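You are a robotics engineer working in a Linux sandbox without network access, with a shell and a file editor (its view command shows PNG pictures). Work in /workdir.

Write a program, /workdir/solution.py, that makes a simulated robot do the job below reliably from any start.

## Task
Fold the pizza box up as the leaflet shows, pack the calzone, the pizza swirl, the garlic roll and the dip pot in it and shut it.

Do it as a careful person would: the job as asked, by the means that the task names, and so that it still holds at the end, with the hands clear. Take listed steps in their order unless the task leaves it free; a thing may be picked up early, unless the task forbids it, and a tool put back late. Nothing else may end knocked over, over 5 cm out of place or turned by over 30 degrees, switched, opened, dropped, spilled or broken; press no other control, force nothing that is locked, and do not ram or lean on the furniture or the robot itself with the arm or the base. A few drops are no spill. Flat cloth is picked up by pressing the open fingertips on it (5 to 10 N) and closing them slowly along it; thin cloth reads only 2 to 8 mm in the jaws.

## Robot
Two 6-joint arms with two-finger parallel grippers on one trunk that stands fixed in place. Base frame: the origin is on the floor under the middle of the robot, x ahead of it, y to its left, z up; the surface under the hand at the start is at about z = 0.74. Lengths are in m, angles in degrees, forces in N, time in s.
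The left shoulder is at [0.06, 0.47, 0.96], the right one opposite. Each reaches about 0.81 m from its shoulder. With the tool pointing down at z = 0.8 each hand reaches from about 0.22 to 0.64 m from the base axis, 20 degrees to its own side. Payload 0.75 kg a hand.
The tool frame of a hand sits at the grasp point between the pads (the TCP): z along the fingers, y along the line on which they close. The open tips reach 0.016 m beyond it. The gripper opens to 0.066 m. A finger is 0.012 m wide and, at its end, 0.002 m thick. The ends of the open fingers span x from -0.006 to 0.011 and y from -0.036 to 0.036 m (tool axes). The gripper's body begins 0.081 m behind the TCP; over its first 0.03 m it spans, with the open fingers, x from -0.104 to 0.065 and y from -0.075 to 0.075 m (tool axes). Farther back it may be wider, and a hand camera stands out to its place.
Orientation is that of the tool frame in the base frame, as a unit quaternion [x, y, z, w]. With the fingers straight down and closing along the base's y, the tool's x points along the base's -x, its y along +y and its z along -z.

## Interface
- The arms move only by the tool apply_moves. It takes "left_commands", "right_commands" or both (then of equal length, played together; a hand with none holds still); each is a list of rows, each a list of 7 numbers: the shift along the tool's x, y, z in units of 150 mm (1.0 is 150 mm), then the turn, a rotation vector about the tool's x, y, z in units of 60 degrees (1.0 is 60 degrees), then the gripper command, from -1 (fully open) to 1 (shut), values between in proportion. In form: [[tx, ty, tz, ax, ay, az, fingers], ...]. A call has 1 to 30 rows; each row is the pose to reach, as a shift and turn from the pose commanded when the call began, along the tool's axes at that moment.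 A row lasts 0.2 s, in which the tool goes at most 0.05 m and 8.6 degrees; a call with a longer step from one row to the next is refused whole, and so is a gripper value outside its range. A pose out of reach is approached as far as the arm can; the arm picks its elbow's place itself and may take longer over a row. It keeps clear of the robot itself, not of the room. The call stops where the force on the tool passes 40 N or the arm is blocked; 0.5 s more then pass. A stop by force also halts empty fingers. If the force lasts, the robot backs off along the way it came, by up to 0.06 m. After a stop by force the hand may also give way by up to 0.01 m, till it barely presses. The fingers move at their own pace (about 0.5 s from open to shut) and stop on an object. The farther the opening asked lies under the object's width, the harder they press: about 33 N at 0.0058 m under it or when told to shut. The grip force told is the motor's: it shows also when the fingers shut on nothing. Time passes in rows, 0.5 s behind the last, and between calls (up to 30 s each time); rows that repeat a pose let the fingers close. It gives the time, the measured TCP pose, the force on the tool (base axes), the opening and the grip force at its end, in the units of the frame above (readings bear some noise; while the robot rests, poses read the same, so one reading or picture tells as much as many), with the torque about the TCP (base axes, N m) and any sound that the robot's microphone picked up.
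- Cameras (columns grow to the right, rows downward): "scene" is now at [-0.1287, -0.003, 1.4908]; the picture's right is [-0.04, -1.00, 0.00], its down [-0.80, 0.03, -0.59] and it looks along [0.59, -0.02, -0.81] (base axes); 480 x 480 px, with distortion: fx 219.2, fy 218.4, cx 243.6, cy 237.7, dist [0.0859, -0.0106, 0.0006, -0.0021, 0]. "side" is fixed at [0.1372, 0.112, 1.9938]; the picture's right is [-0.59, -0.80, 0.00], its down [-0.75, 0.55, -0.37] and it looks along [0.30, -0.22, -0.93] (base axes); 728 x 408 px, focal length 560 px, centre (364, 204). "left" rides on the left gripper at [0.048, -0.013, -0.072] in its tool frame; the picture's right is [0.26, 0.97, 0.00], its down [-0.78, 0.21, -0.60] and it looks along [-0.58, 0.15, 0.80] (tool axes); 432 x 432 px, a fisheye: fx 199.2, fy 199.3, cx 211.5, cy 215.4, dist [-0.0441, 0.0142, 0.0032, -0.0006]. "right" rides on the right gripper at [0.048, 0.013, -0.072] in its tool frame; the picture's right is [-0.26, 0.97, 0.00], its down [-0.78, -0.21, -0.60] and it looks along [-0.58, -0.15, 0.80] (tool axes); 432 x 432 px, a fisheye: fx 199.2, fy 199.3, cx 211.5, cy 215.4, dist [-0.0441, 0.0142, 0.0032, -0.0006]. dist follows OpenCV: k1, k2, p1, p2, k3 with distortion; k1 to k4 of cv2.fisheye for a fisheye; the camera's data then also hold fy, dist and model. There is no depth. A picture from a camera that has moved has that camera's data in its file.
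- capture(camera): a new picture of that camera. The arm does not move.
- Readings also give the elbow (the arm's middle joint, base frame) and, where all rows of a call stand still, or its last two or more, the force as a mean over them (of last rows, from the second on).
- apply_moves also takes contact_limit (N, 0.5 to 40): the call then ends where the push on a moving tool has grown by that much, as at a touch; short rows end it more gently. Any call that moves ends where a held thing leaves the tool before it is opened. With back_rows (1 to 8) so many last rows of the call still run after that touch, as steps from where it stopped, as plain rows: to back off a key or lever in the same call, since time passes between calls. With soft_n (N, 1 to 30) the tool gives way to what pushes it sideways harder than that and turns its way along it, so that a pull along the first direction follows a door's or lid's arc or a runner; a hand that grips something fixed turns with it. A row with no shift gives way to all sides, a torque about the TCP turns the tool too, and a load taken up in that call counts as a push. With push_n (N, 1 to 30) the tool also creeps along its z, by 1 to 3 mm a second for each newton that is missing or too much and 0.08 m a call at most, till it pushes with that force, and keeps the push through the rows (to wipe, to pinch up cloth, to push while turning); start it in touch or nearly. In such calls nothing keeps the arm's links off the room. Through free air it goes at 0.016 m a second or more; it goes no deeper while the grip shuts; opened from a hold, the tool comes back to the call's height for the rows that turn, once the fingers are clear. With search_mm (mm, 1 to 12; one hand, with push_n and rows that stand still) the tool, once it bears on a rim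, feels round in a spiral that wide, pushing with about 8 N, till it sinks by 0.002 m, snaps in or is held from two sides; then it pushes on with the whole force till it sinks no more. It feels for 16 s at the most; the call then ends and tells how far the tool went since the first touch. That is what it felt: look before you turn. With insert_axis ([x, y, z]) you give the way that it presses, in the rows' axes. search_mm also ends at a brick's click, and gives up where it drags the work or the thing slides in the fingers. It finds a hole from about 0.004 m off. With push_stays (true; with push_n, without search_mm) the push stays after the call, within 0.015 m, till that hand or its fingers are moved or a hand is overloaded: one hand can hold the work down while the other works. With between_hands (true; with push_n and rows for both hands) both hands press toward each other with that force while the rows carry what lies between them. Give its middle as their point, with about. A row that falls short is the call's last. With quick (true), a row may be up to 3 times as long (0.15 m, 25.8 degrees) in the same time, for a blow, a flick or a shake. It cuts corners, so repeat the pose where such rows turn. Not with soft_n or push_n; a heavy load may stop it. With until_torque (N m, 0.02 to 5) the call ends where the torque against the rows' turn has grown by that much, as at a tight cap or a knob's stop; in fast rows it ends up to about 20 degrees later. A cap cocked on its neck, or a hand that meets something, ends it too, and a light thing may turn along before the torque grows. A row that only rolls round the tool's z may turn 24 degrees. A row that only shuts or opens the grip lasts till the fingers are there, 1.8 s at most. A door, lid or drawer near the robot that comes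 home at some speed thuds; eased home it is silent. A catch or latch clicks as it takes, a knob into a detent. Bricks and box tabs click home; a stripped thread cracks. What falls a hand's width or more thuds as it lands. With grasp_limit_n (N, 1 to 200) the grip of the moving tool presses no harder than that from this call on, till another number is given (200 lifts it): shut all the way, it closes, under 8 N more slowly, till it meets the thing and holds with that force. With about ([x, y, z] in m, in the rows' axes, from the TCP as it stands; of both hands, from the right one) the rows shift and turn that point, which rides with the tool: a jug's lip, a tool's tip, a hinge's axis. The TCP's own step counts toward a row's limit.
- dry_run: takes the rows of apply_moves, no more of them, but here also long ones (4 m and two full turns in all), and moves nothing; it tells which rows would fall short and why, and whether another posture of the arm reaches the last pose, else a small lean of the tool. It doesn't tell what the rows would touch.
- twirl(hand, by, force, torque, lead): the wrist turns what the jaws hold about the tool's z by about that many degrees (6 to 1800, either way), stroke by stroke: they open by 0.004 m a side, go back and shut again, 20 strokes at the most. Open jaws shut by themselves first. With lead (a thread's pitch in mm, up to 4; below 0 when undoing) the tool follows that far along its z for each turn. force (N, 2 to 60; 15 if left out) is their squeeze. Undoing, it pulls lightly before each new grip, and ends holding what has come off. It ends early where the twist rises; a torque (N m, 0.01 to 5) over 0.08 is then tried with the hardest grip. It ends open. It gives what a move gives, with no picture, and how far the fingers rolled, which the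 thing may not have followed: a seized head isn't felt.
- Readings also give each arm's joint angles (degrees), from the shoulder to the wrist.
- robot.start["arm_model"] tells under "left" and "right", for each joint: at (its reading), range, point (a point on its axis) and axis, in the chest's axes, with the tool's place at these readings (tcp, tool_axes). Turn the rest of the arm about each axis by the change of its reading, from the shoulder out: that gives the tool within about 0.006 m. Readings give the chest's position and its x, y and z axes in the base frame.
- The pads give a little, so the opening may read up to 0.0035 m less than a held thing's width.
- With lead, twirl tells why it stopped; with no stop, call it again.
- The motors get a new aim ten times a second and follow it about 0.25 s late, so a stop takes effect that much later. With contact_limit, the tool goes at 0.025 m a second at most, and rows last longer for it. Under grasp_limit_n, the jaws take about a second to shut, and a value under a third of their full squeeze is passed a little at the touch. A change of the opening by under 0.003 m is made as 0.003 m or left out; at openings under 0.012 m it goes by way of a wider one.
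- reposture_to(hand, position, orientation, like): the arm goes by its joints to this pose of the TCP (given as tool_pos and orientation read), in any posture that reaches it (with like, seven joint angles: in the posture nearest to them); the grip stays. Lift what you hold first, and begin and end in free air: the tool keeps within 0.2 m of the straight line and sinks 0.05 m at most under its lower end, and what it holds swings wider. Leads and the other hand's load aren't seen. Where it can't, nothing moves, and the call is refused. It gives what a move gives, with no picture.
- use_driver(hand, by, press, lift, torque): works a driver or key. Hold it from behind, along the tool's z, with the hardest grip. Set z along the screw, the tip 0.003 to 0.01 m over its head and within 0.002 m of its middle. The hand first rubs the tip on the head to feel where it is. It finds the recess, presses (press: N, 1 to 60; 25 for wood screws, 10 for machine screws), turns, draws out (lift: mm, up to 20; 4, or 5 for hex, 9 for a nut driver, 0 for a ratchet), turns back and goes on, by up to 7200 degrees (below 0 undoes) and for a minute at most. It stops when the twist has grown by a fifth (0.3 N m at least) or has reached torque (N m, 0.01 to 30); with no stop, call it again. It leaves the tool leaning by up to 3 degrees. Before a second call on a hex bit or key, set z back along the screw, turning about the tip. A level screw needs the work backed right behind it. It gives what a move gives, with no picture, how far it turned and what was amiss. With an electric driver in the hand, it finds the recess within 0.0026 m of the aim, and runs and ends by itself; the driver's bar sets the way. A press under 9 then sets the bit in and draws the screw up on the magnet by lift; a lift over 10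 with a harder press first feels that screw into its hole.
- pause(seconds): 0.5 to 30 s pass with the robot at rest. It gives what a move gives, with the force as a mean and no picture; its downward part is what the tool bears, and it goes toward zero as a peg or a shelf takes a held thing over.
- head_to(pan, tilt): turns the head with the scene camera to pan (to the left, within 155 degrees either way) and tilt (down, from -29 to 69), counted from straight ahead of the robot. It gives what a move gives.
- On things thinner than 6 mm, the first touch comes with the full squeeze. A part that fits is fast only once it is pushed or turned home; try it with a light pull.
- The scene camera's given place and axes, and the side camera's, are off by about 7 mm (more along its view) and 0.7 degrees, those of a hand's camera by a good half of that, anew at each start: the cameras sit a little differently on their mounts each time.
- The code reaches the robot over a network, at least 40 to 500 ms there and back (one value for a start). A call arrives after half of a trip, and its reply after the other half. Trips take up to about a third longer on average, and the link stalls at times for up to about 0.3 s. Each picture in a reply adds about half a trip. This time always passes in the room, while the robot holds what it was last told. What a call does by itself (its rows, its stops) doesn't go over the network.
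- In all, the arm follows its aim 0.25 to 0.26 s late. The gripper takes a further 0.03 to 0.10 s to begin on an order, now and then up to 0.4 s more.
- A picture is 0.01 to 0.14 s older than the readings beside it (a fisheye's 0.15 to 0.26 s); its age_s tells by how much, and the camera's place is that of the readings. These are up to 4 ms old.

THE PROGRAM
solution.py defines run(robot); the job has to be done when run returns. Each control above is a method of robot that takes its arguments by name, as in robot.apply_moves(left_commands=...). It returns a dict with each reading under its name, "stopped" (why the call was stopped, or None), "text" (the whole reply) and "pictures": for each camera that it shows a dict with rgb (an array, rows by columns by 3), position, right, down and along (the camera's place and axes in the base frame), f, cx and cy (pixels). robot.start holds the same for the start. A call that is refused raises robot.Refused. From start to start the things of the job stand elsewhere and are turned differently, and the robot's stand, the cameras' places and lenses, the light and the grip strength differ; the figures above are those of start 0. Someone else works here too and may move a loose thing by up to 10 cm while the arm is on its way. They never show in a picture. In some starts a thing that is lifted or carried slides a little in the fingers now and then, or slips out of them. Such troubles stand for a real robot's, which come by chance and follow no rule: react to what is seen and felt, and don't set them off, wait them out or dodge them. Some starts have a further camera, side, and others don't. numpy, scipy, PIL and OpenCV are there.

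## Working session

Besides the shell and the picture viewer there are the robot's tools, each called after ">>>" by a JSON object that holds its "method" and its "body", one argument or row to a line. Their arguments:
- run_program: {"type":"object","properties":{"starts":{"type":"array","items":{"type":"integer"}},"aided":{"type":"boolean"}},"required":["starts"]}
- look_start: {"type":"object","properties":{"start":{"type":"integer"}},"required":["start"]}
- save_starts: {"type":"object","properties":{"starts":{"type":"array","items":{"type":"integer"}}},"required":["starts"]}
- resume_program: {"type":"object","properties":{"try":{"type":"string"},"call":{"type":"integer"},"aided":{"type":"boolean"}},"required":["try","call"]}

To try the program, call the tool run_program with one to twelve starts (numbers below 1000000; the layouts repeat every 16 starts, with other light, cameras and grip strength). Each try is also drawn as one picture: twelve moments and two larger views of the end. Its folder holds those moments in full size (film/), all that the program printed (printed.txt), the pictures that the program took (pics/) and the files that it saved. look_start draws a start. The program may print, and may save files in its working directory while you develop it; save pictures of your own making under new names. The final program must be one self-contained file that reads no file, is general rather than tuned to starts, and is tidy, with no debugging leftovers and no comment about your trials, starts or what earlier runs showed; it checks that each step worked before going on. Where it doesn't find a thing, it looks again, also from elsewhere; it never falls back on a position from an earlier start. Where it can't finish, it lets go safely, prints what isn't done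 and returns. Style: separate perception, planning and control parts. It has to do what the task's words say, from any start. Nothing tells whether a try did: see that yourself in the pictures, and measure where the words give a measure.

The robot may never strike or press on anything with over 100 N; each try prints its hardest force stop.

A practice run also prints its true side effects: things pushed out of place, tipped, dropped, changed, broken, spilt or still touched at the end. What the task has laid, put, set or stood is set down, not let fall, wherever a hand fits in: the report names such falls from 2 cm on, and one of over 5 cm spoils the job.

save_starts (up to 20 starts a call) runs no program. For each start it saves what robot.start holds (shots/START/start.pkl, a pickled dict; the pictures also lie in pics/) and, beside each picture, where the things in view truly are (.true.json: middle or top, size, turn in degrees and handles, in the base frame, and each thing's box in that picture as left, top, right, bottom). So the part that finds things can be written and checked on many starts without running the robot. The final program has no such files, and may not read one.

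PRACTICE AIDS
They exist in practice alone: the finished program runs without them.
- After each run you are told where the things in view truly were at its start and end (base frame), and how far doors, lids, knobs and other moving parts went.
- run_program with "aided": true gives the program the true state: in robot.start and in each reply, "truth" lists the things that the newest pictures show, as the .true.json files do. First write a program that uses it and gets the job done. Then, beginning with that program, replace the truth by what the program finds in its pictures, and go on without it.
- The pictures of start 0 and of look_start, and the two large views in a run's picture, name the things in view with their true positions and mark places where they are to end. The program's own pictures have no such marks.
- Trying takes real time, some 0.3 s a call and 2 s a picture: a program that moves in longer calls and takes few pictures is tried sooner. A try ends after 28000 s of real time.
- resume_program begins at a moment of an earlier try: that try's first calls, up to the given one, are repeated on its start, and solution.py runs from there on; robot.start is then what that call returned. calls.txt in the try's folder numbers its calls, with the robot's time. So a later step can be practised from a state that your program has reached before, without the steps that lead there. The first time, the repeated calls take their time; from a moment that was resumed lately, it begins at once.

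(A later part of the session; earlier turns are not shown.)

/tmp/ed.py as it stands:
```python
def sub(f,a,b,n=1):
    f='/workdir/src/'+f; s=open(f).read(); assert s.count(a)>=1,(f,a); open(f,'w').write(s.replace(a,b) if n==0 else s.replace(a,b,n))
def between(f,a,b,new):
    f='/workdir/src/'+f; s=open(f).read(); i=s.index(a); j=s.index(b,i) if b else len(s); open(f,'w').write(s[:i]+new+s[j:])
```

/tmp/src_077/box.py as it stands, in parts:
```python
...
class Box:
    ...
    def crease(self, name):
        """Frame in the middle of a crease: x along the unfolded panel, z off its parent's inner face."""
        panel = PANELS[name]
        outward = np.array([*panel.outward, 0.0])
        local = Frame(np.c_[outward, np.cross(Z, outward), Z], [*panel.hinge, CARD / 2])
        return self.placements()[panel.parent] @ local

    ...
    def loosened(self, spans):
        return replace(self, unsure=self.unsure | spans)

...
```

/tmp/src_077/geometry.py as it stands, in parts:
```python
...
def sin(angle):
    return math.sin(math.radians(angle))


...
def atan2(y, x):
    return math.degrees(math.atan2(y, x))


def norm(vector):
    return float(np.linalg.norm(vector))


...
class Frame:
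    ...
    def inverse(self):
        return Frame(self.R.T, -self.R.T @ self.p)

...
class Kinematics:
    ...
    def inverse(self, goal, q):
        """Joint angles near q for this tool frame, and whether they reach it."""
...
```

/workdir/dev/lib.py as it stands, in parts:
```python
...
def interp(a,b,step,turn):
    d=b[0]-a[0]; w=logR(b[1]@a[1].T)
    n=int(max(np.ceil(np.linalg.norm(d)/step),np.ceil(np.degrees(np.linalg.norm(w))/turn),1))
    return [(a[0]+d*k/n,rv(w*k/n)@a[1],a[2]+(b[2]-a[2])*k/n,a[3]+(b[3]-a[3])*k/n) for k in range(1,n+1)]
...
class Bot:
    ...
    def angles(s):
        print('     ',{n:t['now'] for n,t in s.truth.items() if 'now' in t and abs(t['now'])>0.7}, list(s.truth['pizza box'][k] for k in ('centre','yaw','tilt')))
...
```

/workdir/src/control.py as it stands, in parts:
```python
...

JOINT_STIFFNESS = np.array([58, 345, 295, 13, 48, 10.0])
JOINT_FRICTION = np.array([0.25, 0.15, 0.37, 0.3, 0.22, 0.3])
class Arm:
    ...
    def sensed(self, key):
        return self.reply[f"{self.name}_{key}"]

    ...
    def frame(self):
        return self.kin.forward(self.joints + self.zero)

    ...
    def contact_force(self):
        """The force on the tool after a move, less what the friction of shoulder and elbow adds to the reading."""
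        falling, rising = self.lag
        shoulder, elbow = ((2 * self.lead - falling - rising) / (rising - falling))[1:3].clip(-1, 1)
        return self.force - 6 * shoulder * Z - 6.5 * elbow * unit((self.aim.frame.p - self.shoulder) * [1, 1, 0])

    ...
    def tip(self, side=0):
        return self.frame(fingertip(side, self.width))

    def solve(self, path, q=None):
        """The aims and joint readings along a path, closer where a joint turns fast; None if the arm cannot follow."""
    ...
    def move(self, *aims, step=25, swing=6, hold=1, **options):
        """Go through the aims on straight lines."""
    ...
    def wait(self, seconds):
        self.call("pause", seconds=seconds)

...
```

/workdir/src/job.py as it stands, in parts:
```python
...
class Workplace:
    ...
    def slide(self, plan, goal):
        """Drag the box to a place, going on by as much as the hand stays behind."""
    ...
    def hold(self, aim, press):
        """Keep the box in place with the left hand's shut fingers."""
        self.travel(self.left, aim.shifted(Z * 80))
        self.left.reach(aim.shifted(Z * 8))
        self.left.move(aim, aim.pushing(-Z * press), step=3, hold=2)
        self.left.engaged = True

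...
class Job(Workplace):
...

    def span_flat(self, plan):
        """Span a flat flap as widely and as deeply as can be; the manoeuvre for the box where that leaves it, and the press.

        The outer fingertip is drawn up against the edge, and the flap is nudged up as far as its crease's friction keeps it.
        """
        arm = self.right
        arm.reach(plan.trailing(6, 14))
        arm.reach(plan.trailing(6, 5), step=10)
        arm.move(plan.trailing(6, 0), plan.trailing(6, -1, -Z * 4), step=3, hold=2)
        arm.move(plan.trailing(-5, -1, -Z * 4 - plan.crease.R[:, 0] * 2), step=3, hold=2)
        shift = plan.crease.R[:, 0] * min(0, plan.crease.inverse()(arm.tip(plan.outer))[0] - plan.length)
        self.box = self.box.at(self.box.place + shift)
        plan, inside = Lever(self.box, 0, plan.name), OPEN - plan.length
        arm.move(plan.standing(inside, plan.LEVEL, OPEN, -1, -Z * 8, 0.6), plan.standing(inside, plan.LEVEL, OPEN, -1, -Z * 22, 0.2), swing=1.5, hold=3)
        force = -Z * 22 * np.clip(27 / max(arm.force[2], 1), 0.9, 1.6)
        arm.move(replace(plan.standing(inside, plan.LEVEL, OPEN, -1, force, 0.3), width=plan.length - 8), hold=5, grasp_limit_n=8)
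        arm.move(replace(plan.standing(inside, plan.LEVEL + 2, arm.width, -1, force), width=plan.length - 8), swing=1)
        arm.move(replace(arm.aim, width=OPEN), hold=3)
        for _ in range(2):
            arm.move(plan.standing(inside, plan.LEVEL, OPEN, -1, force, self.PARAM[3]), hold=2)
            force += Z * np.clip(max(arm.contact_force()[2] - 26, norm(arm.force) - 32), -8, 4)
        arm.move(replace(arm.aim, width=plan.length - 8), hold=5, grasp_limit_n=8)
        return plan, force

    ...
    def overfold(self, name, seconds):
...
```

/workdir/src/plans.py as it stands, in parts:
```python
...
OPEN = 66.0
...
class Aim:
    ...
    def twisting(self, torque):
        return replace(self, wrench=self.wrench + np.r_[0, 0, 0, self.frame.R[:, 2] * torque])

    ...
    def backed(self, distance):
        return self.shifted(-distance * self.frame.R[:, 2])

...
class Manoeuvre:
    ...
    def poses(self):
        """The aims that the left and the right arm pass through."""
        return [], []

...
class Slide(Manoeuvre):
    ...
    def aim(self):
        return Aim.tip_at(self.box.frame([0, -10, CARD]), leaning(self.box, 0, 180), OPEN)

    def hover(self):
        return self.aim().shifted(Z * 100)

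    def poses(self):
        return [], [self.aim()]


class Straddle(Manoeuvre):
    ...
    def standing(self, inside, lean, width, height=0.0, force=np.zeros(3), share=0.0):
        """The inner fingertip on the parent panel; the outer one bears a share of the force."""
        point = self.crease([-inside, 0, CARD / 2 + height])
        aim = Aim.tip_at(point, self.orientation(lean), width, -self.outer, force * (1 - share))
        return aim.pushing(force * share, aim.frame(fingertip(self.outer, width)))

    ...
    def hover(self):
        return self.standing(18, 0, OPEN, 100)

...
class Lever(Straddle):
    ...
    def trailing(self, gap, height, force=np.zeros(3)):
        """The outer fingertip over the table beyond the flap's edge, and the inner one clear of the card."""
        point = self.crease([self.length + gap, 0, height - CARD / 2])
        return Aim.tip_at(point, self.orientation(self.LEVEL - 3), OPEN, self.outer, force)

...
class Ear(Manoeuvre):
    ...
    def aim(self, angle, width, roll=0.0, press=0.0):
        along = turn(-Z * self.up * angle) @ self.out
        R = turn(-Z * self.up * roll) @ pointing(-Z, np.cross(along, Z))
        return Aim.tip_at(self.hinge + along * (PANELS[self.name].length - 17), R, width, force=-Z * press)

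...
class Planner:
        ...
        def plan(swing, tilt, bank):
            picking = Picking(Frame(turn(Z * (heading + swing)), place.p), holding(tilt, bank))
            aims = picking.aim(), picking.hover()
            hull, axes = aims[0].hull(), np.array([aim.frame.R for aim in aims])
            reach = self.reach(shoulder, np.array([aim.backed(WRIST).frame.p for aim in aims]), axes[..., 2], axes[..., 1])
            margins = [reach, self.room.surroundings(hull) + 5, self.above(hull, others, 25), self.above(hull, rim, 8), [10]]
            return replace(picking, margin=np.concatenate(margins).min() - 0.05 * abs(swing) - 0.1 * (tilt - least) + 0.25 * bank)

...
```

```bash
cd /workdir; cat src/plans.py
```

```text
from food import *

# ---------------------------------------------------------------------------
# Planning: the tool's poses in each manoeuvre
# ---------------------------------------------------------------------------

OPEN = 66.0
DOWN = np.diag([-1.0, 1.0, -1.0])
CREASE_MOMENT = 140.0
HAND = np.array([(x, y, z) for x in (-28, 28) for y in (-75, 75) for z in (-81, -125)]
                + [(-104, y, z) for y in (-22, 22) for z in (-81, -125)]
                + [(65, y, z) for y in (-20, 20) for z in (-60, -100)]
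                + [(x, y, -225) for x in (-40, 40) for y in (-40, 40)], float)


def fingertip(side=0, width=0.0):
    """The end of a finger's inner face in the tool frame; side 0 is between the two."""
    return np.array([2.5, side * width / 2, 16.0])


@dataclass
class Aim:
    """A tool frame, a jaw opening, and the wrench to exert there (about the TCP, N and N m)."""

    frame: Frame
    width: float
    wrench: np.ndarray = field(default_factory=lambda: np.zeros(6))

    @staticmethod
    def tip_at(point, R, width, side=0, force=(0, 0, 0)):
        return Aim(Frame(R, point - R @ fingertip(side, width)), width).pushing(force, point)

    def pushing(self, force, point=None):
        lever = self.frame.R @ fingertip() if point is None else point - self.frame.p
        return replace(self, wrench=self.wrench + np.r_[force, np.cross(lever / 1000, force)])

    def twisting(self, torque):
        return replace(self, wrench=self.wrench + np.r_[0, 0, 0, self.frame.R[:, 2] * torque])

    def shifted(self, shift):
        return Aim(self.frame.shifted(shift), self.width)

    def backed(self, distance):
        return self.shifted(-distance * self.frame.R[:, 2])

    def opened(self, width):
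        return Aim(self.frame, width)

    def hull(self):
        fingers = [(2.5, side * (self.width / 2 + out), z) for side in (-1, 1) for out, z in ((2, 16), (10, -10), (18, -35), (32, -60))]
        return self.frame(np.r_[fingers, HAND])

    def way_to(self, other, step, swing):
        shift, vector = other.frame.p - self.frame.p, turn_vector(other.frame.R @ self.frame.R.T)
        count = max(1, math.ceil(norm(shift) / step), math.ceil(norm(vector) / swing))
        return [Aim(Frame(turn(vector * s) @ self.frame.R, self.frame.p + shift * s),
                    self.width + (other.width - self.width) * s,
                    self.wrench + (other.wrench - self.wrench) * s)
                for s in np.arange(1, count + 1) / count]


def pointing(z, y):
    """Tool axes with the fingers along z, closing along y."""
    z = unit(z)
    y = unit(y - z * (y @ z))
    return np.c_[np.cross(y, z), y, z]


def leaning(box, tilt, roll=0.0):
    """The tool leaning towards the box's front; unrolled, it closes across the box with its camera below."""
    return box.frame.R @ turn(-X * tilt) @ pointing(-Z, X) @ turn(Z * roll)


class Manoeuvre:
    """The poses of one piece of work on a box; `option` is one of the ways in which it can be done."""

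    OPTIONS = (0,)

    def __init__(self, box, option, name=None):
        self.box, self.option, self.name = box, option, name

    def poses(self):
        """The aims that the left and the right arm pass through."""
        return [], []

    def footing(self):
        """Points that need the table under them."""
        return []

    def states(self):
        """The shapes that the box takes on the table."""
        return [self.box]


class Slide(Manoeuvre):
    """Both open fingertips of the right hand on the base, to drag the blank."""

    def aim(self):
        return Aim.tip_at(self.box.frame([0, -10, CARD]), leaning(self.box, 0, 180), OPEN)

    def hover(self):
        return self.aim().shifted(Z * 100)

    def poses(self):
        return [], [self.aim()]


class Straddle(Manoeuvre):
    """The right hand astride a crease, slanted along it: the inner finger on the parent panel's side."""

    OPTIONS = (0, 10, -10, 20, -20)

    def __init__(self, box, option, name, along=0.0):
        super().__init__(box, option, name)
        self.crease, self.length = box.crease(name) @ Frame(p=Y * along), PANELS[name].length
        self.outer = 1 if name.startswith("near") else -1

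    def orientation(self, lean):
        return self.crease.R @ turn(-Y * lean) @ turn(-X * self.option) @ pointing(-Z, self.outer * X)

    def standing(self, inside, lean, width, height=0.0, force=np.zeros(3), share=0.0):
        """The inner fingertip on the parent panel; the outer one bears a share of the force."""
        point = self.crease([-inside, 0, CARD / 2 + height])
        aim = Aim.tip_at(point, self.orientation(lean), width, -self.outer, force * (1 - share))
        return aim.pushing(force * share, aim.frame(fingertip(self.outer, width)))

    def on_flap(self, angle, radius, lean, width, side, press=0.0):
        """One fingertip on its face of the flap (side 1 is the outer one)."""
        point = self.crease(turn(-Y * angle) @ [radius, 0, -side * CARD / 2])
        return Aim.tip_at(point, self.orientation(lean), width, side * self.outer, -Z * press)

    def gripping(self, angle, depth, lean=None, press=0.0):
        """The flap between the jaws; where the tool leans less than the flap, the jaws part just enough."""
        lean = angle - 90 if lean is None else lean
        gap = (depth + 5) * sin(angle - 90 - lean)
        aim = self.on_flap(angle, self.length - depth, lean, CARD + gap, 1, press)
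        return aim if gap > 1 else replace(aim, width=0)

    def hover(self):
        return self.standing(18, 0, OPEN, 100)

    def poses(self):
        return [], [self.gripping(90, 20)]


class Handle(Straddle):
    """The grip that steadies the box while its front is folded: on the near side, leaning away from the left hand."""

    OPTIONS = (20,)

    def __init__(self, box, option=20, name="near side"):
        super().__init__(box, option, name, 58)

    def held(self, lift=0.0):
        return self.gripping(90, 20).shifted(Z * lift)


class Lever(Straddle):
    """Prising a flap off the table, with the hand square to the crease."""

    OPTIONS = (0,)
    LEANS = (0, 2.5, 5, 8, 11, 14, 18, 22, 26, 30)
    FINE_LEANS = (-1, 0.5, 2, 3.5, 5, 7, 9) + LEANS[4:]
    LEVEL = -atan2(CARD, OPEN)

    def reach(self, angle):
        """How far the flap's edge lies beyond the crease."""
        return self.length * cos(angle) + CARD / 2 * sin(angle)

    def trailing(self, gap, height, force=np.zeros(3)):
        """The outer fingertip over the table beyond the flap's edge, and the inner one clear of the card."""
        point = self.crease([self.length + gap, 0, height - CARD / 2])
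        return Aim.tip_at(point, self.orientation(self.LEVEL - 3), OPEN, self.outer, force)

    def poses(self):
        return [], [self.hover(), self.standing(18, 0, OPEN), self.standing(18, 16, 60), self.standing(18, 33, 50)]

    def footing(self):
        return [self.crease([-18, 0, 0]), self.crease([self.length + 2, 0, 0])]


class Overfold(Straddle):
    """Folding a flap far enough past upright for it to spring back to upright."""

    DEPTH, GOAL = 14.0, 146.0

    def way(self):
        return [self.gripping(angle, self.DEPTH, min(angle - 90, 50), 15 * ((angle - 85) / (self.GOAL - 85)) ** 2)
                for angle in np.linspace(90, self.GOAL, 12)]

    def poses(self):
        return [], [self.hover(), self.gripping(80, self.DEPTH)] + self.way()[1::2]

    def footing(self):
        return [self.crease([10, 0, 0])]


class Ear(Manoeuvre):
    """The upright right hand on both faces of an ear, while the left one holds the blank down."""

    def __init__(self, box, option, name):
        super().__init__(box, option, name)
        crease = box.crease(name)
        self.up = np.sign(crease.R[2, 1])
        self.hinge, self.out = crease([0, self.up * 8.5, 0]), unit(crease.R[:, 0] * [1, 1, 0])
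        self.goal = 163.0 if "front" in name else 175.0
        self.anchor = box.frame([-72 if name == "far front ear" else 72, 185, CARD])

    def aim(self, angle, width, roll=0.0, press=0.0):
        along = turn(-Z * self.up * angle) @ self.out
        R = turn(-Z * self.up * roll) @ pointing(-Z, np.cross(along, Z))
        return Aim.tip_at(self.hinge + along * (PANELS[self.name].length - 17), R, width, force=-Z * press)

    def hold(self):
        return Aim.tip_at(self.anchor, leaning(self.box, 28), 0)

    def poses(self):
        return [self.hold()], [self.aim(angle, 0) for angle in (-40, 0, 45, 90, 135, self.goal)]

    def footing(self):
        return [self.anchor]


class Scoop(Manoeuvre):
    """The lower finger of the open left hand lifts the front, while the right hand tips the box to let it under."""

    ACROSS, LIFT = -57.0, 62.0

    def finger(self, point, tilt):
        R = leaning(self.box, tilt, -90)
        return Aim.tip_at(point, R, OPEN, int(np.sign(R[:, 1] @ self.box.frame.R[:, 1])))

    def under(self, along, height):
        return self.finger(self.box.frame([self.ACROSS, along, height]), 42)

    def behind(self, wall, tilt=42):
        return self.finger(self.box.folded(front_wall=wall).placements()["front wall"]([self.ACROSS, 132.5, 0]), tilt)

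    def extent(self):
        """How far the front reaches out."""
        at, back = self.box.placements(), self.box.frame.inverse()
        return max(back(at[name]([0, end, 0]))[1] for name, end in (("wall top", 148), ("inner wall", 201)))

    def way(self):
        """In front of the edge, under it, and on up towards the front wall."""
        edge = self.extent()
        return [self.under(edge + 21, 18), self.under(edge - 27, 16), self.under(edge - 41, min(34, edge - 128))]

    def hover(self):
        return self.under(190, 110)

    def poses(self):
        left = [self.hover(), *self.way(), self.behind(45), self.behind(90)]
        return left, [Handle(self.box).held(lift) for lift in (0, self.LIFT)]


class RollOver(Scoop):
    """One left fingertip behind the front wall and the other behind the inner wall, rolling both over the ears."""

    KEYS = [(45, 14, 30, 50, 0), (60, 14, 32, 52, 20), (75, 14, 32, 52, 50), (90, 16, 32, 50, 55), (90, 45, 32, 50, 50),
            (90, 70, 32, 42), (90, 90, 33, 25), (90, 105, 34, 10), (90, 120, 35, 0), (90, 140, 37, 0)]

    def aim(self, wall, top, radius, tilt, width=None, share=1.0):
        """Without a given width, the jaws open just so far that the outer finger backs the front wall."""
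        first = min(max(top / 2, top - 10), 90)
        at = self.box.folded(front_wall=wall, wall_top=first, inner_wall=top - first).placements()
        inner, hinge = at["inner wall"]([self.ACROSS, 151.3 + radius, 0]), at["front wall"]([self.ACROSS, 96.5, 0])
        R = leaning(self.box, tilt, -90)
        side = -int(np.sign(R[:, 1] @ self.box.frame.R[:, 1]))
        across, normal = -side * R[:, 1], at["front wall"].R[:, 2]
        push = at["inner wall"].R[:, 2] * CREASE_MOMENT / (radius + 3) * share
        if width is not None:
            return Aim.tip_at(inner, R, width, side, push)
        width = (hinge - inner) @ normal / (across @ normal)
        lever = norm(inner + across * width - hinge) if tilt > 91 - wall else 46
        lack = CREASE_MOMENT * share - np.cross(inner - hinge, push) @ self.box.frame.R[:, 0]
        return Aim.tip_at(inner, R, width, side, push).pushing(normal * max(lack, 0) / lever,
                                                               hinge + at["front wall"].R[:, 1] * lever)

    def entry(self):
        return self.aim(*self.KEYS[0]).shifted(self.box.frame.R @ [0, 38, 8])

    def hover(self):
        return self.under(150, 125)

    def poses(self):
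        return [self.entry(), *[self.aim(*key) for key in self.KEYS[::2]], Seat(self.box, 0).around(10)], [Handle(self.box).held()]

    def states(self):
        return [self.box.folded(front_wall=min(self.box.angles["front wall"], 45))]


class Seat(Manoeuvre):
    """Squeezing the rolled wall until its tabs find their slots, and pressing them in from above."""

    def around(self, width, height=9.0):
        R = leaning(self.box, 0, -90)
        side = int(np.sign(R[:, 1] @ self.box.frame.R[:, 1]))
        return Aim.tip_at(self.box.frame([Scoop.ACROSS, 99, height]), R, width, side)

    def on_top(self):
        return Aim.tip_at(self.box.frame([-20, 90, 52.5]), leaning(self.box, 0, 180), 0)

    def hover(self):
        return self.around(OPEN, 130)

    def poses(self):
        return [], [self.around(10), self.on_top()]


class LidLift(Manoeuvre):
    """The right hand on the flap, creasing the back wall, the lid and the flap, while the left one holds the base."""

    DEPTH = 18.0
    KEYS = [(0, 0, 70), (30, 8, 50), (60, 8, 25), (91, 8, 5), (91, 38, -15), (88, 22, 0), (60, 16, 45), (35, 5, 129), (46, 15, 76)]
    DWELL = (KEYS[4], KEYS[7])

    def aim(self, wall, lid, flap):
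        return Straddle(self.box.folded(back_wall=wall, lid=lid), 0, "flap").gripping(flap, self.DEPTH)

    def hold(self):
        return Aim.tip_at(self.box.frame([-30, 20, CARD]), leaning(self.box, 38, -90), 0)

    def poses(self):
        return [self.hold()], [self.aim(*key) for key in self.KEYS]


class Closing(Manoeuvre):
    """The right hand pushes the lid over and then backs the box; the left one tucks the flap in."""

    TUCK = [(70, 80), (71, 92), (72, 102), (73, 112), (77, 112), (80, 110)]

    def hold(self):
        return Aim.tip_at(self.box.frame([-35, 93, 51.5]), leaning(self.box, 38, -90), 0)

    def hover(self):
        return self.hold().backed(90)

    def on_lid(self, wall, lid):
        point = self.box.folded(back_wall=wall, lid=lid).placements()["lid"]([20, -239, 0])
        return Aim.tip_at(point, self.box.frame.R @ turn(X * np.interp(wall, [40, 90], [65, 55])) @ DOWN, 0)

    def backstop(self, gap, rise=0.0):
        return Aim.tip_at(self.box.frame([-15, -98 - gap, 40 + rise]), self.box.frame.R @ turn(X * 50) @ DOWN, 0)

    def corner(self, lid, flap, tilt=None, width=None):
        """One left fingertip on the lid and the other on the flap, or else with the given tilt and opening."""
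        at = self.box.folded(back_wall=90, lid=lid, flap=flap).placements()
        upper = at["lid"]([-15, -295, 0])
        if tilt is None:
            span = (at["flap"]([-15, -350, 0]) - upper) @ self.box.frame.R
            tilt, width = atan2(-span[2], span[1]), norm(span)
        R = leaning(self.box, tilt, -90)
        return Aim.tip_at(upper, R, width, int(np.sign(-R[:, 1] @ self.box.frame.R[:, 1])))

    def poses(self):
        left = [self.hold(), self.corner(69, 74, 8, 62).shifted(Z * 40), self.corner(73, 112), self.corner(90, 90, 8, 62)]
        return left, [self.on_lid(*key) for key in ((42, 14), (65, 14), (90, 14), (90, 68))] + [self.backstop(1), self.backstop(30, 40)]


def holding(tilt, bank=0.0):
    """The tool's frame from the foot of a piece of food, heading along x, with the fingertips just off the ground."""
    R = turn(X * bank) @ turn(-Y * tilt) @ DOWN
    lowest = min((R @ [x, y, 16])[2] for x in (-6, 11) for y in (-30, 30))
    return Frame(R, -(R @ [2.5, 0, 8]) * [1, 1, 0] + Z * (0.5 - lowest))


class Packing(Manoeuvre):
    """The left hand setting the food down; each slot has its place in the box, the tool's heading and its tilt."""

    SLOTS = {"calzone": (-38, 24, 0, 20), "pizza swirl": (35, 36, 10, 20),
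             "garlic roll": (35, -30, 15, 31), "dip pot": (-32, -50, 15, 31)}

    def slot(self, food):
        across, along, heading, _ = self.SLOTS[food]
        return self.box.frame @ Frame(turn(Z * (heading - 90)), [across, along, CARD])

    def aim(self, food, hold):
        """A hand that leans far is righted a little, to keep its camera above the other pieces."""
        excess = max(0, atan2(hold.R[0, 2], -hold.R[2, 2]) - 35)
        return Aim(self.slot(food) @ Frame(turn(Y * excess), Z * (1 + 20 * sin(excess))) @ hold, 0)

    def hover(self):
        return Aim.tip_at(self.box.frame([0, 70, 130]), leaning(self.box, 10), OPEN)

    def poses(self):
        aims = [self.aim(food, holding(slot[3])).opened(56) for food, slot in self.SLOTS.items()]
        return aims + [aim.shifted(Z * 70) for aim in aims], []


@dataclass
class Picking:
    """The left hand round a piece of food, leaning as it will in the box."""

    place: Frame
    hold: Frame
    margin: float = 0.0

    def aim(self):
        return Aim(self.place @ self.hold, OPEN)

    def hover(self):
        return self.aim().backed(70).shifted(Z * 20)


# ---------------------------------------------------------------------------
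# Planning: where on the table a manoeuvre is done
# ---------------------------------------------------------------------------


class Planner:
    """Rates places for the box, given as rows of x, y and yaw, by the least margin in millimetres that they leave."""

    AMPLE = 25.0

    def __init__(self, room, shoulders):
        self.room, self.shoulders = room, shoulders

    @staticmethod
    def carried(points, places, anchored=True):
        """Points of a box at the origin, for the box at each place."""
        points, angle = np.reshape(points, (-1, 3)), np.radians(places[:, 2:])
        x = np.cos(angle) * points[:, 0] - np.sin(angle) * points[:, 1] + places[:, :1] * anchored
        y = np.sin(angle) * points[:, 0] + np.cos(angle) * points[:, 1] + places[:, 1:2] * anchored
        return np.stack([x, y, np.broadcast_to(points[:, 2], x.shape)], -1)

    @staticmethod
    def reach(shoulder, wrists, fingers, jaws):
        """The margin to the stretched and the folded arm and to the wrist's limits; `jaws` is None if they may flip."""
        def dot(a, b):
            return (a * b).sum(-1)

        def angle(a, b, axis):
            return np.abs(np.degrees(np.arctan2(dot(np.cross(a, b), axis), dot(a, b))))

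        away = wrists - shoulder
        level, distance = np.hypot(away[..., 0], away[..., 1]), np.linalg.norm(away, axis=-1)
        slope = link_slopes(away)[1]
        forearm = away * [1, 1, 0] * (np.cos(slope) / level)[..., None] + Z * np.sin(slope)[..., None]
        bend, pitch = np.degrees(np.arccos(np.clip(dot(forearm, fingers), -1, 1))), np.cross(forearm, fingers)
        margins = [585 - distance, distance - 230, 3 * (bend - 7), 3 * (126 - bend), 150 - angle(np.cross(Z, away), pitch, forearm)]
        return np.minimum.reduce(margins + ([] if jaws is None else [2 * (170 - angle(pitch, jaws, fingers))]))

    def clearance(self, points):
        """The margin to the room; a lack of it weighs much more than one of reach."""
        clearance = self.room.clearance(points)
        return 5 + np.minimum(clearance, 5 * clearance)

    def parts(self, manoeuvre, places):
        corners = [frame(np.c_[PANELS[name].outline, np.zeros(len(PANELS[name].outline))])
                   for box in manoeuvre.states() for name, frame in box.placements().items()]
        footing = manoeuvre.footing() + [manoeuvre.box.frame([x, y, 0]) for x in (-70, 70) for y in (-140, 70)]
        parts = [self.clearance(self.carried(np.vstack(corners), places)), self.room.support(self.carried(footing, places)) + 10]
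        for shoulder, aims in zip(self.shoulders, manoeuvre.poses()):
            if aims:
                parts.append(self.clearance(self.carried([aim.hull() for aim in aims], places)))
                fingers, jaws = (self.carried([aim.frame.R[:, i] for aim in aims], places, False) for i in (2, 1))
                wrists = self.carried([aim.backed(WRIST).frame.p for aim in aims], places)
                parts.append(self.reach(shoulder, wrists, fingers, None if isinstance(manoeuvre, Ear) else jaws))
        return np.array([part.min(1) for part in parts])

    def margins(self, kind, name, box, places):
        """For each option of a kind of manoeuvre, the margin at each place."""
        origin = replace(box, frame=Frame(p=Z * TABLE))
        return np.array([self.parts(kind(origin, option, name), places).min(0) for option in kind.OPTIONS])

    def rate(self, work, box, places):
        return np.min([self.margins(kind, name, box, places).max(0) for kind, name in work], 0)

    def manoeuvre(self, kind, name, box):
        """The manoeuvre for the box where it is, with the first option that leaves ample margin, or the best."""
        margins = self.margins(kind, name, box, box.place[None])[:, 0]
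        return kind(box, kind.OPTIONS[np.minimum(margins, self.AMPLE).argmax()], name)

    def best_place(self, work, box, may_turn=True):
        """The box at the best place for a list of manoeuvres, and the margin there."""
        yaws = range(-36, 37, 6) if may_turn else [box.yaw]
        places = np.stack(np.meshgrid(range(240, 501, 20), range(-380, -39, 20), yaws), -1).reshape(-1, 3)
        for steps in (np.array([7, 7, 2 * may_turn]), None):
            margins = self.rate(work, box, places)
            merit = np.minimum(margins, 1.8 * self.AMPLE) - np.linalg.norm((places - box.place) * [1, 1, 3], axis=1) / 25
            best = merit.argmax()
            if steps is not None:
                places = places[best] + steps * np.stack(np.meshgrid(*[np.arange(-2, 3)] * 3), -1).reshape(-1, 3)
        return box.at(places[best]), margins[best]

    @staticmethod
    def above(points, things, radius):
        """How far points stay beside or above upright cylinders with these tops."""
        apart = points[..., None, :] - things
        return np.maximum(np.hypot(apart[..., 0], apart[..., 1]) - radius, apart[..., 2]).min(-1)

    def headroom(self, aims, box):
        """For each aim, how far the hand stays from the room and above the box."""
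        hulls, rim = np.array([aim.hull() for aim in aims]), placed(box, Edges.PANEL[::3], Edges.POINT[::3])
        return np.minimum(self.above(hulls, rim, 35), self.room.clearance(hulls)).min(-1)

    def picking(self, food, places, box):
        """The way to take a piece of food that is in reach and clear of the platform, the box and the other pieces."""
        place, shoulder, least = places[food], self.shoulders[0], Packing.SLOTS[food][3]
        heading = atan2(*(place.p - shoulder)[1::-1])
        if food == "calzone":
            heading += (place.yaw - heading + 90) % 180 - 90
        rim = placed(box, Edges.PANEL[::3], Edges.POINT[::3])
        others = np.array([Z * -1e3] + [other.p + Z * 24 for name, other in places.items() if name != food])

        def plan(swing, tilt, bank):
            picking = Picking(Frame(turn(Z * (heading + swing)), place.p), holding(tilt, bank))
            aims = picking.aim(), picking.hover()
            hull, axes = aims[0].hull(), np.array([aim.frame.R for aim in aims])
            reach = self.reach(shoulder, np.array([aim.backed(WRIST).frame.p for aim in aims]), axes[..., 2], axes[..., 1])
            margins = [reach, self.room.surroundings(hull) + 5, self.above(hull, others, 25), self.above(hull, rim, 8), [10]]
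            return replace(picking, margin=np.concatenate(margins).min() - 0.05 * abs(swing) - 0.1 * (tilt - least) + 0.25 * bank)

        swings = (0, -10, 10) if food == "calzone" else range(-60, 61, 15)
        options = product(swings, range(least, 48, 3), (0, -6, -12, -18))
        return max((plan(*option) for option in options), key=lambda picking: picking.margin)


def overviews(arm, box, name):
    """Aims high above a crease, from which the hand's camera looks both ways along it."""
    crease = box.crease(name)
    away = (crease([25, 0, 0]) - arm.shoulder) * [1, 1, 0]
    point = (arm.shoulder + away * min(1, 540 / norm(away))) * [1, 1, 0] + Z * (TABLE + 190)
    found = []
    for heading in (90, 270):
        for offset in (0, 20, -20):
            aim = Aim(Frame(turn(Z * (crease.yaw + heading + offset)) @ DOWN, point), OPEN)
            q = arm.posture(aim.frame)
            if q is not None and abs(q[5]) < 170:
                found.append((-abs(q[5] - arm.wanted[5]), aim))
                break
    return [aim for _, aim in sorted(found, key=lambda item: item[0])]


def lookout(arm, point):
    """An aim from which the hand's camera looks down on a point, or as near to that as the arm reaches."""
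    away = (point - arm.shoulder) * [1, 1, 0]
    over = (arm.shoulder + unit(away) * np.clip(norm(away) - 10, 260, 545)) * [1, 1, 0] + Z * (TABLE + 155)
    return Aim(Frame(turn(Z * atan2(away[1], away[0])) @ DOWN, over), OPEN)


def calibration_poses(arm, blank, room, count=10):
    """Tool frames from which a hand's camera sees the blank, in postures as unlike each other as can be."""
    random, found = np.random.default_rng(1), []
    along, lean = ((-220, 60), (-30, 30)) if arm.name == "right" else ((-40, 100), (-50, 5))
    for _ in range(20000):
        target = blank.frame([random.uniform(-30, 30), random.uniform(*along), 0])
        R = turn(X * random.uniform(*lean)) @ turn(Y * random.uniform(-30, 25)) @ turn(Z * random.uniform(-150, 150)) @ DOWN
        sight = R @ arm.seat.R[:, 2]
        aim = Aim(Frame(R, target + sight / sight[2] * random.uniform(200, 260) - R @ arm.seat.p), OPEN)
        if (sight[2] < -0.6 and aim.hull()[:, 2].min() > TABLE + 105 and room.clearance(aim.hull()).min() > 60
                and 270 < norm(aim.backed(WRIST).frame.p - arm.shoulder) < 560):
            q = arm.posture(aim.frame)
            if q is not None and 18 < q[4] < 115 and abs(q[3]) < 90 and abs(q[5]) < 160:
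                found.append((q, aim))
        if len(found) == 120:
            break
    if len(found) < count:
        raise Failure(f"the {arm.name} hand cannot look at the blank")
    postures, chosen = np.array([q for q, _ in found]) / [15, 15, 20, 25, 20, 60], [0]
    while len(chosen) < count:
        chosen.append(int(np.linalg.norm(postures[:, None] - postures[chosen], axis=2).min(1).argmax()))
    return [found[i][1] for i in sorted(chosen, key=lambda i: postures[i, 5])]
```

```bash
cd /workdir; cat /tmp/e1.py; echo ------; sed -n '/def lever/,/def prise/p' /tmp/src_077/job.py; echo -----; cat src/exp.py src/devjob.py src/harness.py src/aided.py; cat /tmp/ed.py
```

```text
exec(open('/tmp/ed.py').read())
between('control.py','    def contact_force(self):','    @property\n    def load','''    def contact_force(self):
        """The force on the tool after a move, less what the friction of shoulder and elbow adds to the reading."""
        falling, rising = self.lag
        shoulder, elbow = ((2 * self.lead - falling - rising) / (rising - falling))[1:3].clip(-1, 1)
        return self.force - 6 * shoulder * Z - 6.5 * elbow * unit((self.aim.frame.p - self.shoulder) * [1, 1, 0])

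''')
sub('job.py','''np.interp(lean, [-1, 2, 5, 13, 18, 24, 30], [11, 14, grip, grip, 12, 8, 7]))))
                force += np.clip([0.6, 0.6, 1] * (arm.contact_force() - push - Z * min(press, np.interp(lean, [11, 30], [press, 18]))), -8, 8)
''','''np.interp(lean, [-1, 2, 5, 13, 18, 24, 30], [11, 16, grip, grip, 14, 8, 7]))))
                excess = arm.contact_force() - push - Z * np.interp(lean, [11, 30], [press, 16])
                force += np.clip([0.6 * excess[0], 0.6 * excess[1], max(excess[2], arm.force[2] - 32)], -8, 8)
''')
sub('job.py','''                if width < floor + 1:
                    break''','''                if width < floor + 1 or arm.sensed("finger_force") < 2 or abs(arm.wanted[4]) < 17:
                    break''')
sub('job.py','''force, twist = -Z * 22 * np.clip(26 / max(arm.force[2], 1), 0.9, 1.6), 0.0''','''force, twist = -Z * 22 * np.clip(27 / max(arm.force[2], 1), 0.9, 1.6), 0.0''')
sub('job.py','''            arm.move(stance, hold=2)
''','''            arm.move(stance, hold=2)
            force += Z * min(0, arm.contact_force()[2] - 21)
            stance = plan.standing(inside, level, width, -1, force, share)
''')
sub('job.py','level, grip, press, share = (-atan2(CARD, width), *self.PARAM[:2], 0.3) if flat else (-1.5, 9, 21, 0)','level, grip, press, share = (-atan2(CARD, width), *self.PARAM[:2], 0.3) if flat else (-1.5, 9, 20, 0)')
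sub('exp.py','((16,26,7,.7),(20,26,7,.7),(20,29,8,.7),(13,26,7,.7))','((20,32,8,.7),(23,34,9,.7),(18,32,9,.7))*2')
------
    def lever(self, plan):
        """With the inner fingertip as the pivot, draw the flap's edge up on the outer one.

        A flat flap is first nudged up, as far as its crease's friction keeps it, for a deeper hold. It needs a firm
        grip and an untwisted push; the grip eases off as the hand leans, so that the pivot does not slide.
        """
        arm, angle = self.right, self.box.angles[plan.name]
        self.box, flat = self.box.loosened({plan.name: (0, min(angle + 54, 100))}), angle < 12
        reach = plan.length * cos(angle) + CARD / 2 * sin(angle)
        inside = min(20, OPEN - 3.5 - reach)
        width, floor = min(reach + inside + 5, OPEN), reach - 8 if angle < 24 else 14
        level, grip, press, share = (-atan2(CARD, width), *self.PARAM[:2], 0.3) if flat else (-1.5, 9, 21, 0)
        arm.reach(plan.standing(inside, level, width, 12 + plan.length * sin(angle)))
        arm.reach(plan.standing(inside, level, width, 6), step=10)
        arm.move(plan.standing(inside, level, width), plan.standing(inside, level, width, -1, -Z * 22, share), step=3, hold=3)
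        force, twist = -Z * 22 * np.clip(26 / max(arm.force[2], 1), 0.9, 1.6), 0.0
        stance = plan.standing(inside, level, width, -1, force, share)
        if flat:
            arm.move(replace(stance, width=floor), hold=5, grasp_limit_n=9)
            arm.move(replace(plan.standing(inside, level + 2, arm.width, -1, force), width=floor), swing=1)
            arm.move(replace(arm.aim, width=width), hold=3)
            arm.move(stance, hold=2)
        arm.move(replace(stance, width=floor), hold=5, grasp_limit_n=min(grip, 11))
        inside, width = min(inside, -plan.crease.inverse()(arm.tip(-plan.outer))[0]), arm.width
        push = plan.crease.R[:, 0] * (self.PARAM[2] if flat else 4)
        force -= push / 2
        with suppress(Failure):
            for lean in plan.FINE_LEANS if flat else plan.LEANS:
                arm.move(replace(plan.standing(inside, lean, width, -1, force).twisting(twist), width=floor), swing=2, hold=0,
                         grasp_limit_n=min(grip, float(np.interp(lean, [-1, 2, 5, 13, 18, 24, 30], [11, 14, grip, grip, 12, 8, 7]))))
                force += np.clip([0.6, 0.6, 1] * (arm.contact_force() - push - Z * min(press, np.interp(lean, [11, 30], [press, 18]))), -8, 8)
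                twist += self.PARAM[3] * (arm.sensed("torque") @ arm.frame.R[:, 2])
                inside, width = inside - (width - arm.width) / 2, arm.width
                if width < floor + 1:
                    break
            else:
                arm.wait(3)
        inside, width = inside + 4, min(OPEN, max(width + 12, 40))
        with suppress(Failure):
            arm.move(plan.standing(inside - 4, lean, arm.width, 0.5), plan.standing(inside, lean, width, 2), hold=2)
        way = [plan.standing(inside, lean, width, 10), plan.standing(inside, lean / 2, width, 22 + plan.length)]
        arm.move(*way if arm.solve(way) else [arm.aim.backed(30 + plan.length)], hold=0)

    def overfold(self, name, seconds):
        arm = self.right
        self.approach(arm, Straddle, name, [])
        goal = self.better_place([(Overfold, name)], Planner.AMPLE, held=True) or self.box
        plan = self.planner.manoeuvre(Overfold, name, goal)
        grip = Overfold(self.box, plan.option, name)
        self.travel(arm, grip.hover())
        end = name.split()[0]
        nearby = {f"{end} front ear": (-60, 15), f"{end} back ear": (-60, 15), f"{end} wing": (0, 21)}
        self.box = self.box.loosened({name: (1, 106)} | (nearby if name.endswith("side") else {}))
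        self.pinch(grip, plan.DEPTH, -8)
        arm.move(plan.gripping(85, plan.DEPTH))
        self.box = self.box.at(goal.place)
        self.check_pinch()
        arm.move(*plan.way())
        arm.wait(seconds)
        arm.move(*plan.way()[::-1])
        self.box = self.box.folded(**{name: 88}).loosened({name: (61, 106)})
        self.unpinch()

    def prise(self, name):
-----
from devjob import *
class Exp(Dev):
    FLAPS=('far side','near side','far wing','flap')
    def inspect(self,name):
        t=truebox(self.robot); self.box=replace(self.box,unsure={},angles=t.angles).at(self.box.place+t.place-getattr(self,'t0',t.place)); self.t0=t.place
    def look(self,views):
        super().look(views); self.t0=truebox(self.robot).place
    def lever(self,plan):
        a=truebox(self.robot); c=self.robot.calls; t0=self.robot.clock; self.l=0
        super().lever(plan); b=truebox(self.robot)
        top=max(t.get('now',0) for cc,n,k,r in self.robot.log if cc>c for t in r.get('truth') or [] if t['name'].endswith(TN[plan.name]))
        print('%s %s %.0f>%.0f>%.0f'%(SHORT[TN[plan.name]],self.PARAM[3],a.angles[plan.name],top,b.angles[plan.name]),end=' | ')
    def once(self,name):
        for self.PARAM in ((19,32,7,.36),(19,32,7,.46))*3:
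            self.inspect(name)
            if self.box.angles[name]<2.5:
                try: self.lever(self.approach(self.right,Lever,name))
                except Failure as e: print('F',str(e)[:50]); self.clear()
        self.inspect(name)
    def steps(self):
        yield 'survey',self.prepare
        for f in self.FLAPS: yield f,partial(self.once,f)
from job import *
from aided import *
import traceback
class Dev(Job):
    def note(self,*a):
        with open('detail.txt','a') as f: print('%d t%.0f'%(self.robot.calls,self.robot.clock),*a,file=f)
    def keep(self,kind,*data):
        with open('data.pkl','ab') as f: pickle.dump((kind,self.robot.calls,*data),f)
    def look(self,views):
        t=truebox(self.robot); cr=[n for k in self.box.unsure for n in(CURL if k=='curl' else[k])]; before=self.box
        self.keep('look',[(v.picture,v.frame) for v in views],self.box,t)
        super().look(views)
        e=self.box.place-t.place; e[2]=(e[2]+180)%360-180
        bad=norm(e*[1,1,3])>14 or any(abs(self.box.angles[n]-t.angles[n])>14 for n in cr)
        self.note('look',len(views),'at',t.place,'moved',t.place-before.place,'err',e,*['%s %.0f(%+.0f)'%(SHORT[TN.get(n,n)],t.angles[n],self.box.angles[n]-t.angles[n]) for n in cr],'BAD'*bad)
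    def see_food(self,view,middle,reach):
        T={n:self.robot.truth[n] for n in FOODS if n in self.robot.truth}
        P={n:Frame(turn(Z*t['yaw']),[1000*t['centre'][0],1000*t['centre'][1],1000*t['foot_top_z'][0]]) for n,t in T.items()}
        self.keep('foods',view.picture,view.frame,middle,reach,self.room,self.box,P,T)
        seen=super().see_food(view,middle,reach)
        self.note('foods',*['%s %s e%.0f'%(n[:3],p.p.round(),norm(p.p-P[n].p) if n in P else -1) for n,p in seen.items()]); return seen
    def carry_food(self,plan,goal):
        r=super().carry_food(plan,goal)
        if not r: print('LOST',self.robot.calls)
        return r
    def lever(self,plan):
        a=truebox(self.robot); c=self.robot.calls
        try: super().lever(plan)
        finally:
            b=truebox(self.robot); top=max([0]+[t.get('now',0) for cc,n,k,r in self.robot.log if cc>c for t in r.get('truth') or [] if t['name'].endswith(TN[plan.name])])
            self.note('lever from %d %s %.0f>%.0f>%.0f'%(c,SHORT[TN[plan.name]],a.angles[plan.name],top,b.angles[plan.name]),'d %.0f %.0f %.0f'%tuple(b.place-a.place))
    def station(self,work):
        g=self.better_place(work)
        if g is not None: self.note('station',work[0][0].__name__,self.box.place,'->',g.place)
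        super().station(work)
def drive(robot,resume=None,until=99,cls=Dev,fresh=False,step=None,tries=3):
    spy=Spy(robot)
    if resume: job,first=restore(spy,'/workdir/runs/'+resume); job.__class__=cls
    else: job,first=cls(spy),0
    if fresh:
        spy.calls=fresh
        for a in job.arms: a.reply=robot.start; a.restart(a.width)
        job.box=truebox(spy)
    job.food=getattr(job,'food',{})
    for a in job.arms: a.adrift=getattr(a,'adrift',False)
    if step is not None: first=step
    try:
        for k,(label,step) in enumerate(job.steps()):
            if k<first: continue
            if k>=until: break
            for attempt in range(tries):
                try: step(); break
                except Failure as e:
                    where=[f.name for f in traceback.extract_tb(e.__traceback__)][1:4]
                    job.note('FAIL',label,e,where,spy.state()); print('FAIL',label,spy.calls,str(e)[:70],where[-1])
                    job.clear()
                    if attempt==tries-1: return
            job.note(spy.state()); job.note('done',label); checkpoint(spy,(job,k+1),str(k+1))
            if k==0 and not resume: job.keep('room',job.room,job.box,job.eye,job.scene().picture); checkpoint(spy,(job,k+1),str(k+1))
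        else: job.clear()
    except Exception: print(traceback.format_exc()[-900:])
    finally:
        spy._w=[]; spy.show('END '+label)
        spy.log=[(c,n,k,{a:b for a,b in r.items() if a not in('pictures','arm_model')}) for c,n,k,r in spy.log]; spy.save()
import pickle, time, os, sys
from geometry import *
np.set_printoptions(precision=1,suppress=True,linewidth=200)
CAL={9:dict(right=([-0.54,-0.44,0.73,1.77,-0.61,-4.25],[-8.59,-4.99,6.49,-0.28,-0.01,-0.03]),left=([-0.53,-0.06,0.13,0.78,0.65,1.22],[5.79,0.39,-4.85,-0.53,-0.04,-0.1])),
     3:dict(right=([0.63,0.14,0.25,-1.82,-0.63,4.88],[4.2,0.44,-6.61,0.12,-0.7,0.15]),left=([1.49,0.87,-0.95,-3.57,-0.87,-0.87],[3.47,1.76,-4.98,-0.38,0.15,0.3]))}
SHORT={'right side':'nS','left side':'fS','right front ear':'nFE','left front ear':'fFE','right back ear':'nBE','left back ear':'fBE','front wall':'FW','wall top':'WT','inner wall':'IW','back wall':'BW','lid':'LID','right lid wing':'nW','left lid wing':'fW','lid flap':'FL'}
class Spy:
    def __init__(s,robot,calls=0):
        s.r=robot; s.start=robot.start; s.Refused=robot.Refused; s.calls=calls; s.truth={}; s.log=[]; s.t0=time.time(); s.clock=0; s.note('start',{},robot.start)
    def note(s,name,kw,r):
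        for t in r.get('truth') or []: s.truth[t['name'].replace('pizza box ','')]=t
        s.clock=r.get('clock',s.clock); s.log.append((s.calls,name,kw,r))
        L=['STOP '+r['stopped'][:110]] if r.get('stopped') else []
        L+=['TEXT '+l[:110] for l in r.get('text','').split('\n') if any(k in l for k in('sound','heard','short','clear of'))]
        for l in L: print(s.calls,l,file=open('detail.txt','a'))
    def __getattr__(s,name):
        if name.startswith('_'): raise AttributeError(name)
        def f(**kw):
            r=getattr(s.r,name)(**kw); s.calls+=1; s.note(name,kw,r); return r
        return f
    def state(s):
        t=s.truth.get('pizza box')
        if not t: return ''
        return ' '.join('%s=%.0f'%(SHORT.get(n,n),t['now']) for n,t in s.truth.items() if 'now' in t and abs(t['now'])>0.9)+' box %d %d %d yaw %d tilt %d'%(*[round(1000*v) for v in t['centre']],(t['yaw']+360)%360-180,t['tilt'])
    def show(s,tag,a=None):
        x=''
        if a: f=a.frame; x='%s e%s r%s F%s w%.1f/%.0f'%(a.name[0],f.p-a.aim.frame.p,turn_vector(f.R@a.aim.frame.R.T),np.round(a.force).astype(int),a.width,a.sensed('finger_force'))
        st=s.state(); w=st.split(' box ')[0].split(); new=[k for k in w if k not in getattr(s,'_w',[])]; s._w=w
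        print('%d t%.0f %s'%(s.calls,s.clock,tag),x,'|',' '.join(new),'box',st.split(' box ')[-1])
    def save(s):
        pickle.dump(s.log,open('log.pkl','wb')); print('wall',round(time.time()-s.t0))
class P(pickle.Pickler):
    def persistent_id(s,o): return 'robot' if isinstance(o,Spy) else None
class U(pickle.Unpickler):
    def persistent_load(s,i): return s.spy
def checkpoint(spy,job,name):
    P(open(f'ck_{name}.pkl','wb')).dump((spy.calls,spy.truth,job))
def restore(spy,path):
    u=U(open(path,'rb')); u.spy=spy; spy.calls,truth,job=u.load(); spy.truth={**truth,**spy.truth}; return job
from box import *
from harness import *
TN={'near side':'right side','far side':'left side','near front ear':'right front ear','far front ear':'left front ear','near back ear':'right back ear','far back ear':'left back ear','near wing':'right lid wing','far wing':'left lid wing','flap':'lid flap'}
def now(spy,name): return spy.truth.get(TN.get(name,name),{}).get('now',0.)
def truebox(spy):
    t=spy.truth['pizza box']; c=1000*np.array(t['centre']); yaw=t['yaw']+180
    fresh={x['name'].replace('pizza box ',''):x for x in spy.log[-1][3].get('truth') or []}
    a,b=[fresh.get(n) for n in('right side','left side')]
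    if a and b:
        d=np.array(b['pivot'])-a['pivot']; y2=atan2(d[1],d[0]); yaw+=np.clip((y2-yaw+180)%360-180,-.5,.5)
    b=Box(Frame(turn(Z*yaw),[c[0],c[1],TABLE]))
    for n in b.angles: b.angles[n]=now(spy,n)
    return b
def sub(f,a,b,n=1):
    f='/workdir/src/'+f; s=open(f).read(); assert s.count(a)>=1,(f,a); open(f,'w').write(s.replace(a,b) if n==0 else s.replace(a,b,n))
def between(f,a,b,new):
    f='/workdir/src/'+f; s=open(f).read(); i=s.index(a); j=s.index(b,i) if b else len(s); open(f,'w').write(s[:i]+new+s[j:])
```

```bash
cd /workdir; cp -r src /tmp/src_081; cat > /tmp/e2.py <<'EOF'
exec(open('/tmp/ed.py').read())
sub('control.py','13, 48, 10.0])','13, 48, 36.0])')
between('job.py','    def span_flat(self, plan):','    def overfold(self','''    def span(self, plan, angle, flat):
        """Set the inner fingertip down firmly and close the outer one on the flap's edge; the press that is commanded.

        A flat flap is first nudged up, as far as its crease's friction keeps it, for a deeper hold.
        """
        arm, reach = self.right, plan.reach(angle)
        inside = min(20, OPEN - 3.5 - reach)
        width, floor = min(reach + inside + 5, OPEN), reach - 8 if angle < 24 else 14
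        level, share = (-atan2(CARD, width), 0.3) if flat else (-1.5, 0)
        arm.reach(plan.standing(inside, level, width, 12 + plan.length * sin(angle)))
        arm.reach(plan.standing(inside, level, width, 6), step=10)
        arm.move(plan.standing(inside, level, width), plan.standing(inside, level, width, -1, -Z * 22, share), step=3, hold=3)
        force = -Z * 22 * np.clip(27 / max(arm.force[2], 1), 0.9, 1.6)
        if flat:
            arm.move(replace(plan.standing(inside, level, width, -1, force, share), width=floor), hold=5, grasp_limit_n=9)
            arm.move(replace(plan.standing(inside, level + 2, arm.width, -1, force), width=floor), swing=1)
            arm.move(replace(arm.aim, width=width), hold=3)
            arm.move(plan.standing(inside, level, width, -1, force, share), hold=2)
            force += Z * min(0, arm.contact_force()[2] - 21)
        arm.move(replace(plan.standing(inside, level, width, -1, force, share), width=floor), hold=5, grasp_limit_n=11 if flat else 9)
        return min(inside, -plan.crease.inverse()(arm.tip(-plan.outer))[0]), force

    def lever(self, plan):
        """With the inner fingertip as the pivot, draw the flap's edge up on the outer one.

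        A flat flap needs a firm grip and an untwisted push; the grip eases off as the hand leans, so that the pivot does not slide.
        """
        arm, angle = self.right, self.box.angles[plan.name]
        self.box, flat = self.box.loosened({plan.name: (0, min(angle + 54, 100))}), angle < 12
        grip, press, push = self.PARAM[:3] if flat else (9, 20, 4)
        inside, force = self.span(plan, angle, flat)
        width, floor, push, twist = arm.width, arm.aim.width, plan.crease.R[:, 0] * push, 0.0
        force -= push / 2
        with suppress(Failure):
            for lean in plan.FINE_LEANS if flat else plan.LEANS:
                arm.move(replace(plan.standing(inside, lean, width, -1, force).twisting(twist), width=floor), swing=2, hold=0,
                         grasp_limit_n=min(grip, float(np.interp(lean, [-1, 2, 5, 13, 18, 24, 30], [11, 16, grip, grip, 14, 8, 7]))))
                excess = arm.contact_force() - push - Z * np.interp(lean, [11, 30], [press, 16])
                force += np.clip([0.4 * excess[0], 0.4 * excess[1], max(excess[2], norm(arm.force) - 33)], -8, 8)
                twist += 0.7 * (arm.sensed("torque") @ arm.frame.R[:, 2])
                inside, width = inside - (width - arm.width) / 2, arm.width
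                if width < floor + 1 or arm.sensed("finger_force") < 2 or abs(arm.wanted[4]) < 17:
                    break
            else:
                arm.wait(3)
        inside, width = inside + 4, min(OPEN, max(width + 12, 40))
        with suppress(Failure):
            arm.move(plan.standing(inside - 4, lean, arm.width, 0.5), plan.standing(inside, lean, width, 2), hold=2)
        way = [plan.standing(inside, lean, width, 10), plan.standing(inside, lean / 2, width, 22 + plan.length)]
        arm.move(*way if arm.solve(way) else [arm.aim.backed(30 + plan.length)], hold=0)

''')
between('plans.py','    def trailing(self','    def poses(self):\n        return [], [self.hover(), self.standing(18, 0, OPEN)','')
sub('plans.py','    LEVEL = -atan2(CARD, OPEN)\n','')
sub('exp.py','((19,32,7,.36),(19,32,7,.46))*3','((19,32,7,.1),)*6')
EOF
python /tmp/e2.py; grep -n "JOINT_STIFF" src/*.py; python -c "
import sys; sys.path.insert(0,'src'); import exp"
```

```text
src/control.py:7:JOINT_STIFFNESS = np.array([58, 345, 295, 13, 48, 36.0])
src/control.py:174:        give = np.degrees(self.kin.jacobian(self.wanted + self.zero)[1].T @ aim.wrench / JOINT_STIFFNESS)
```

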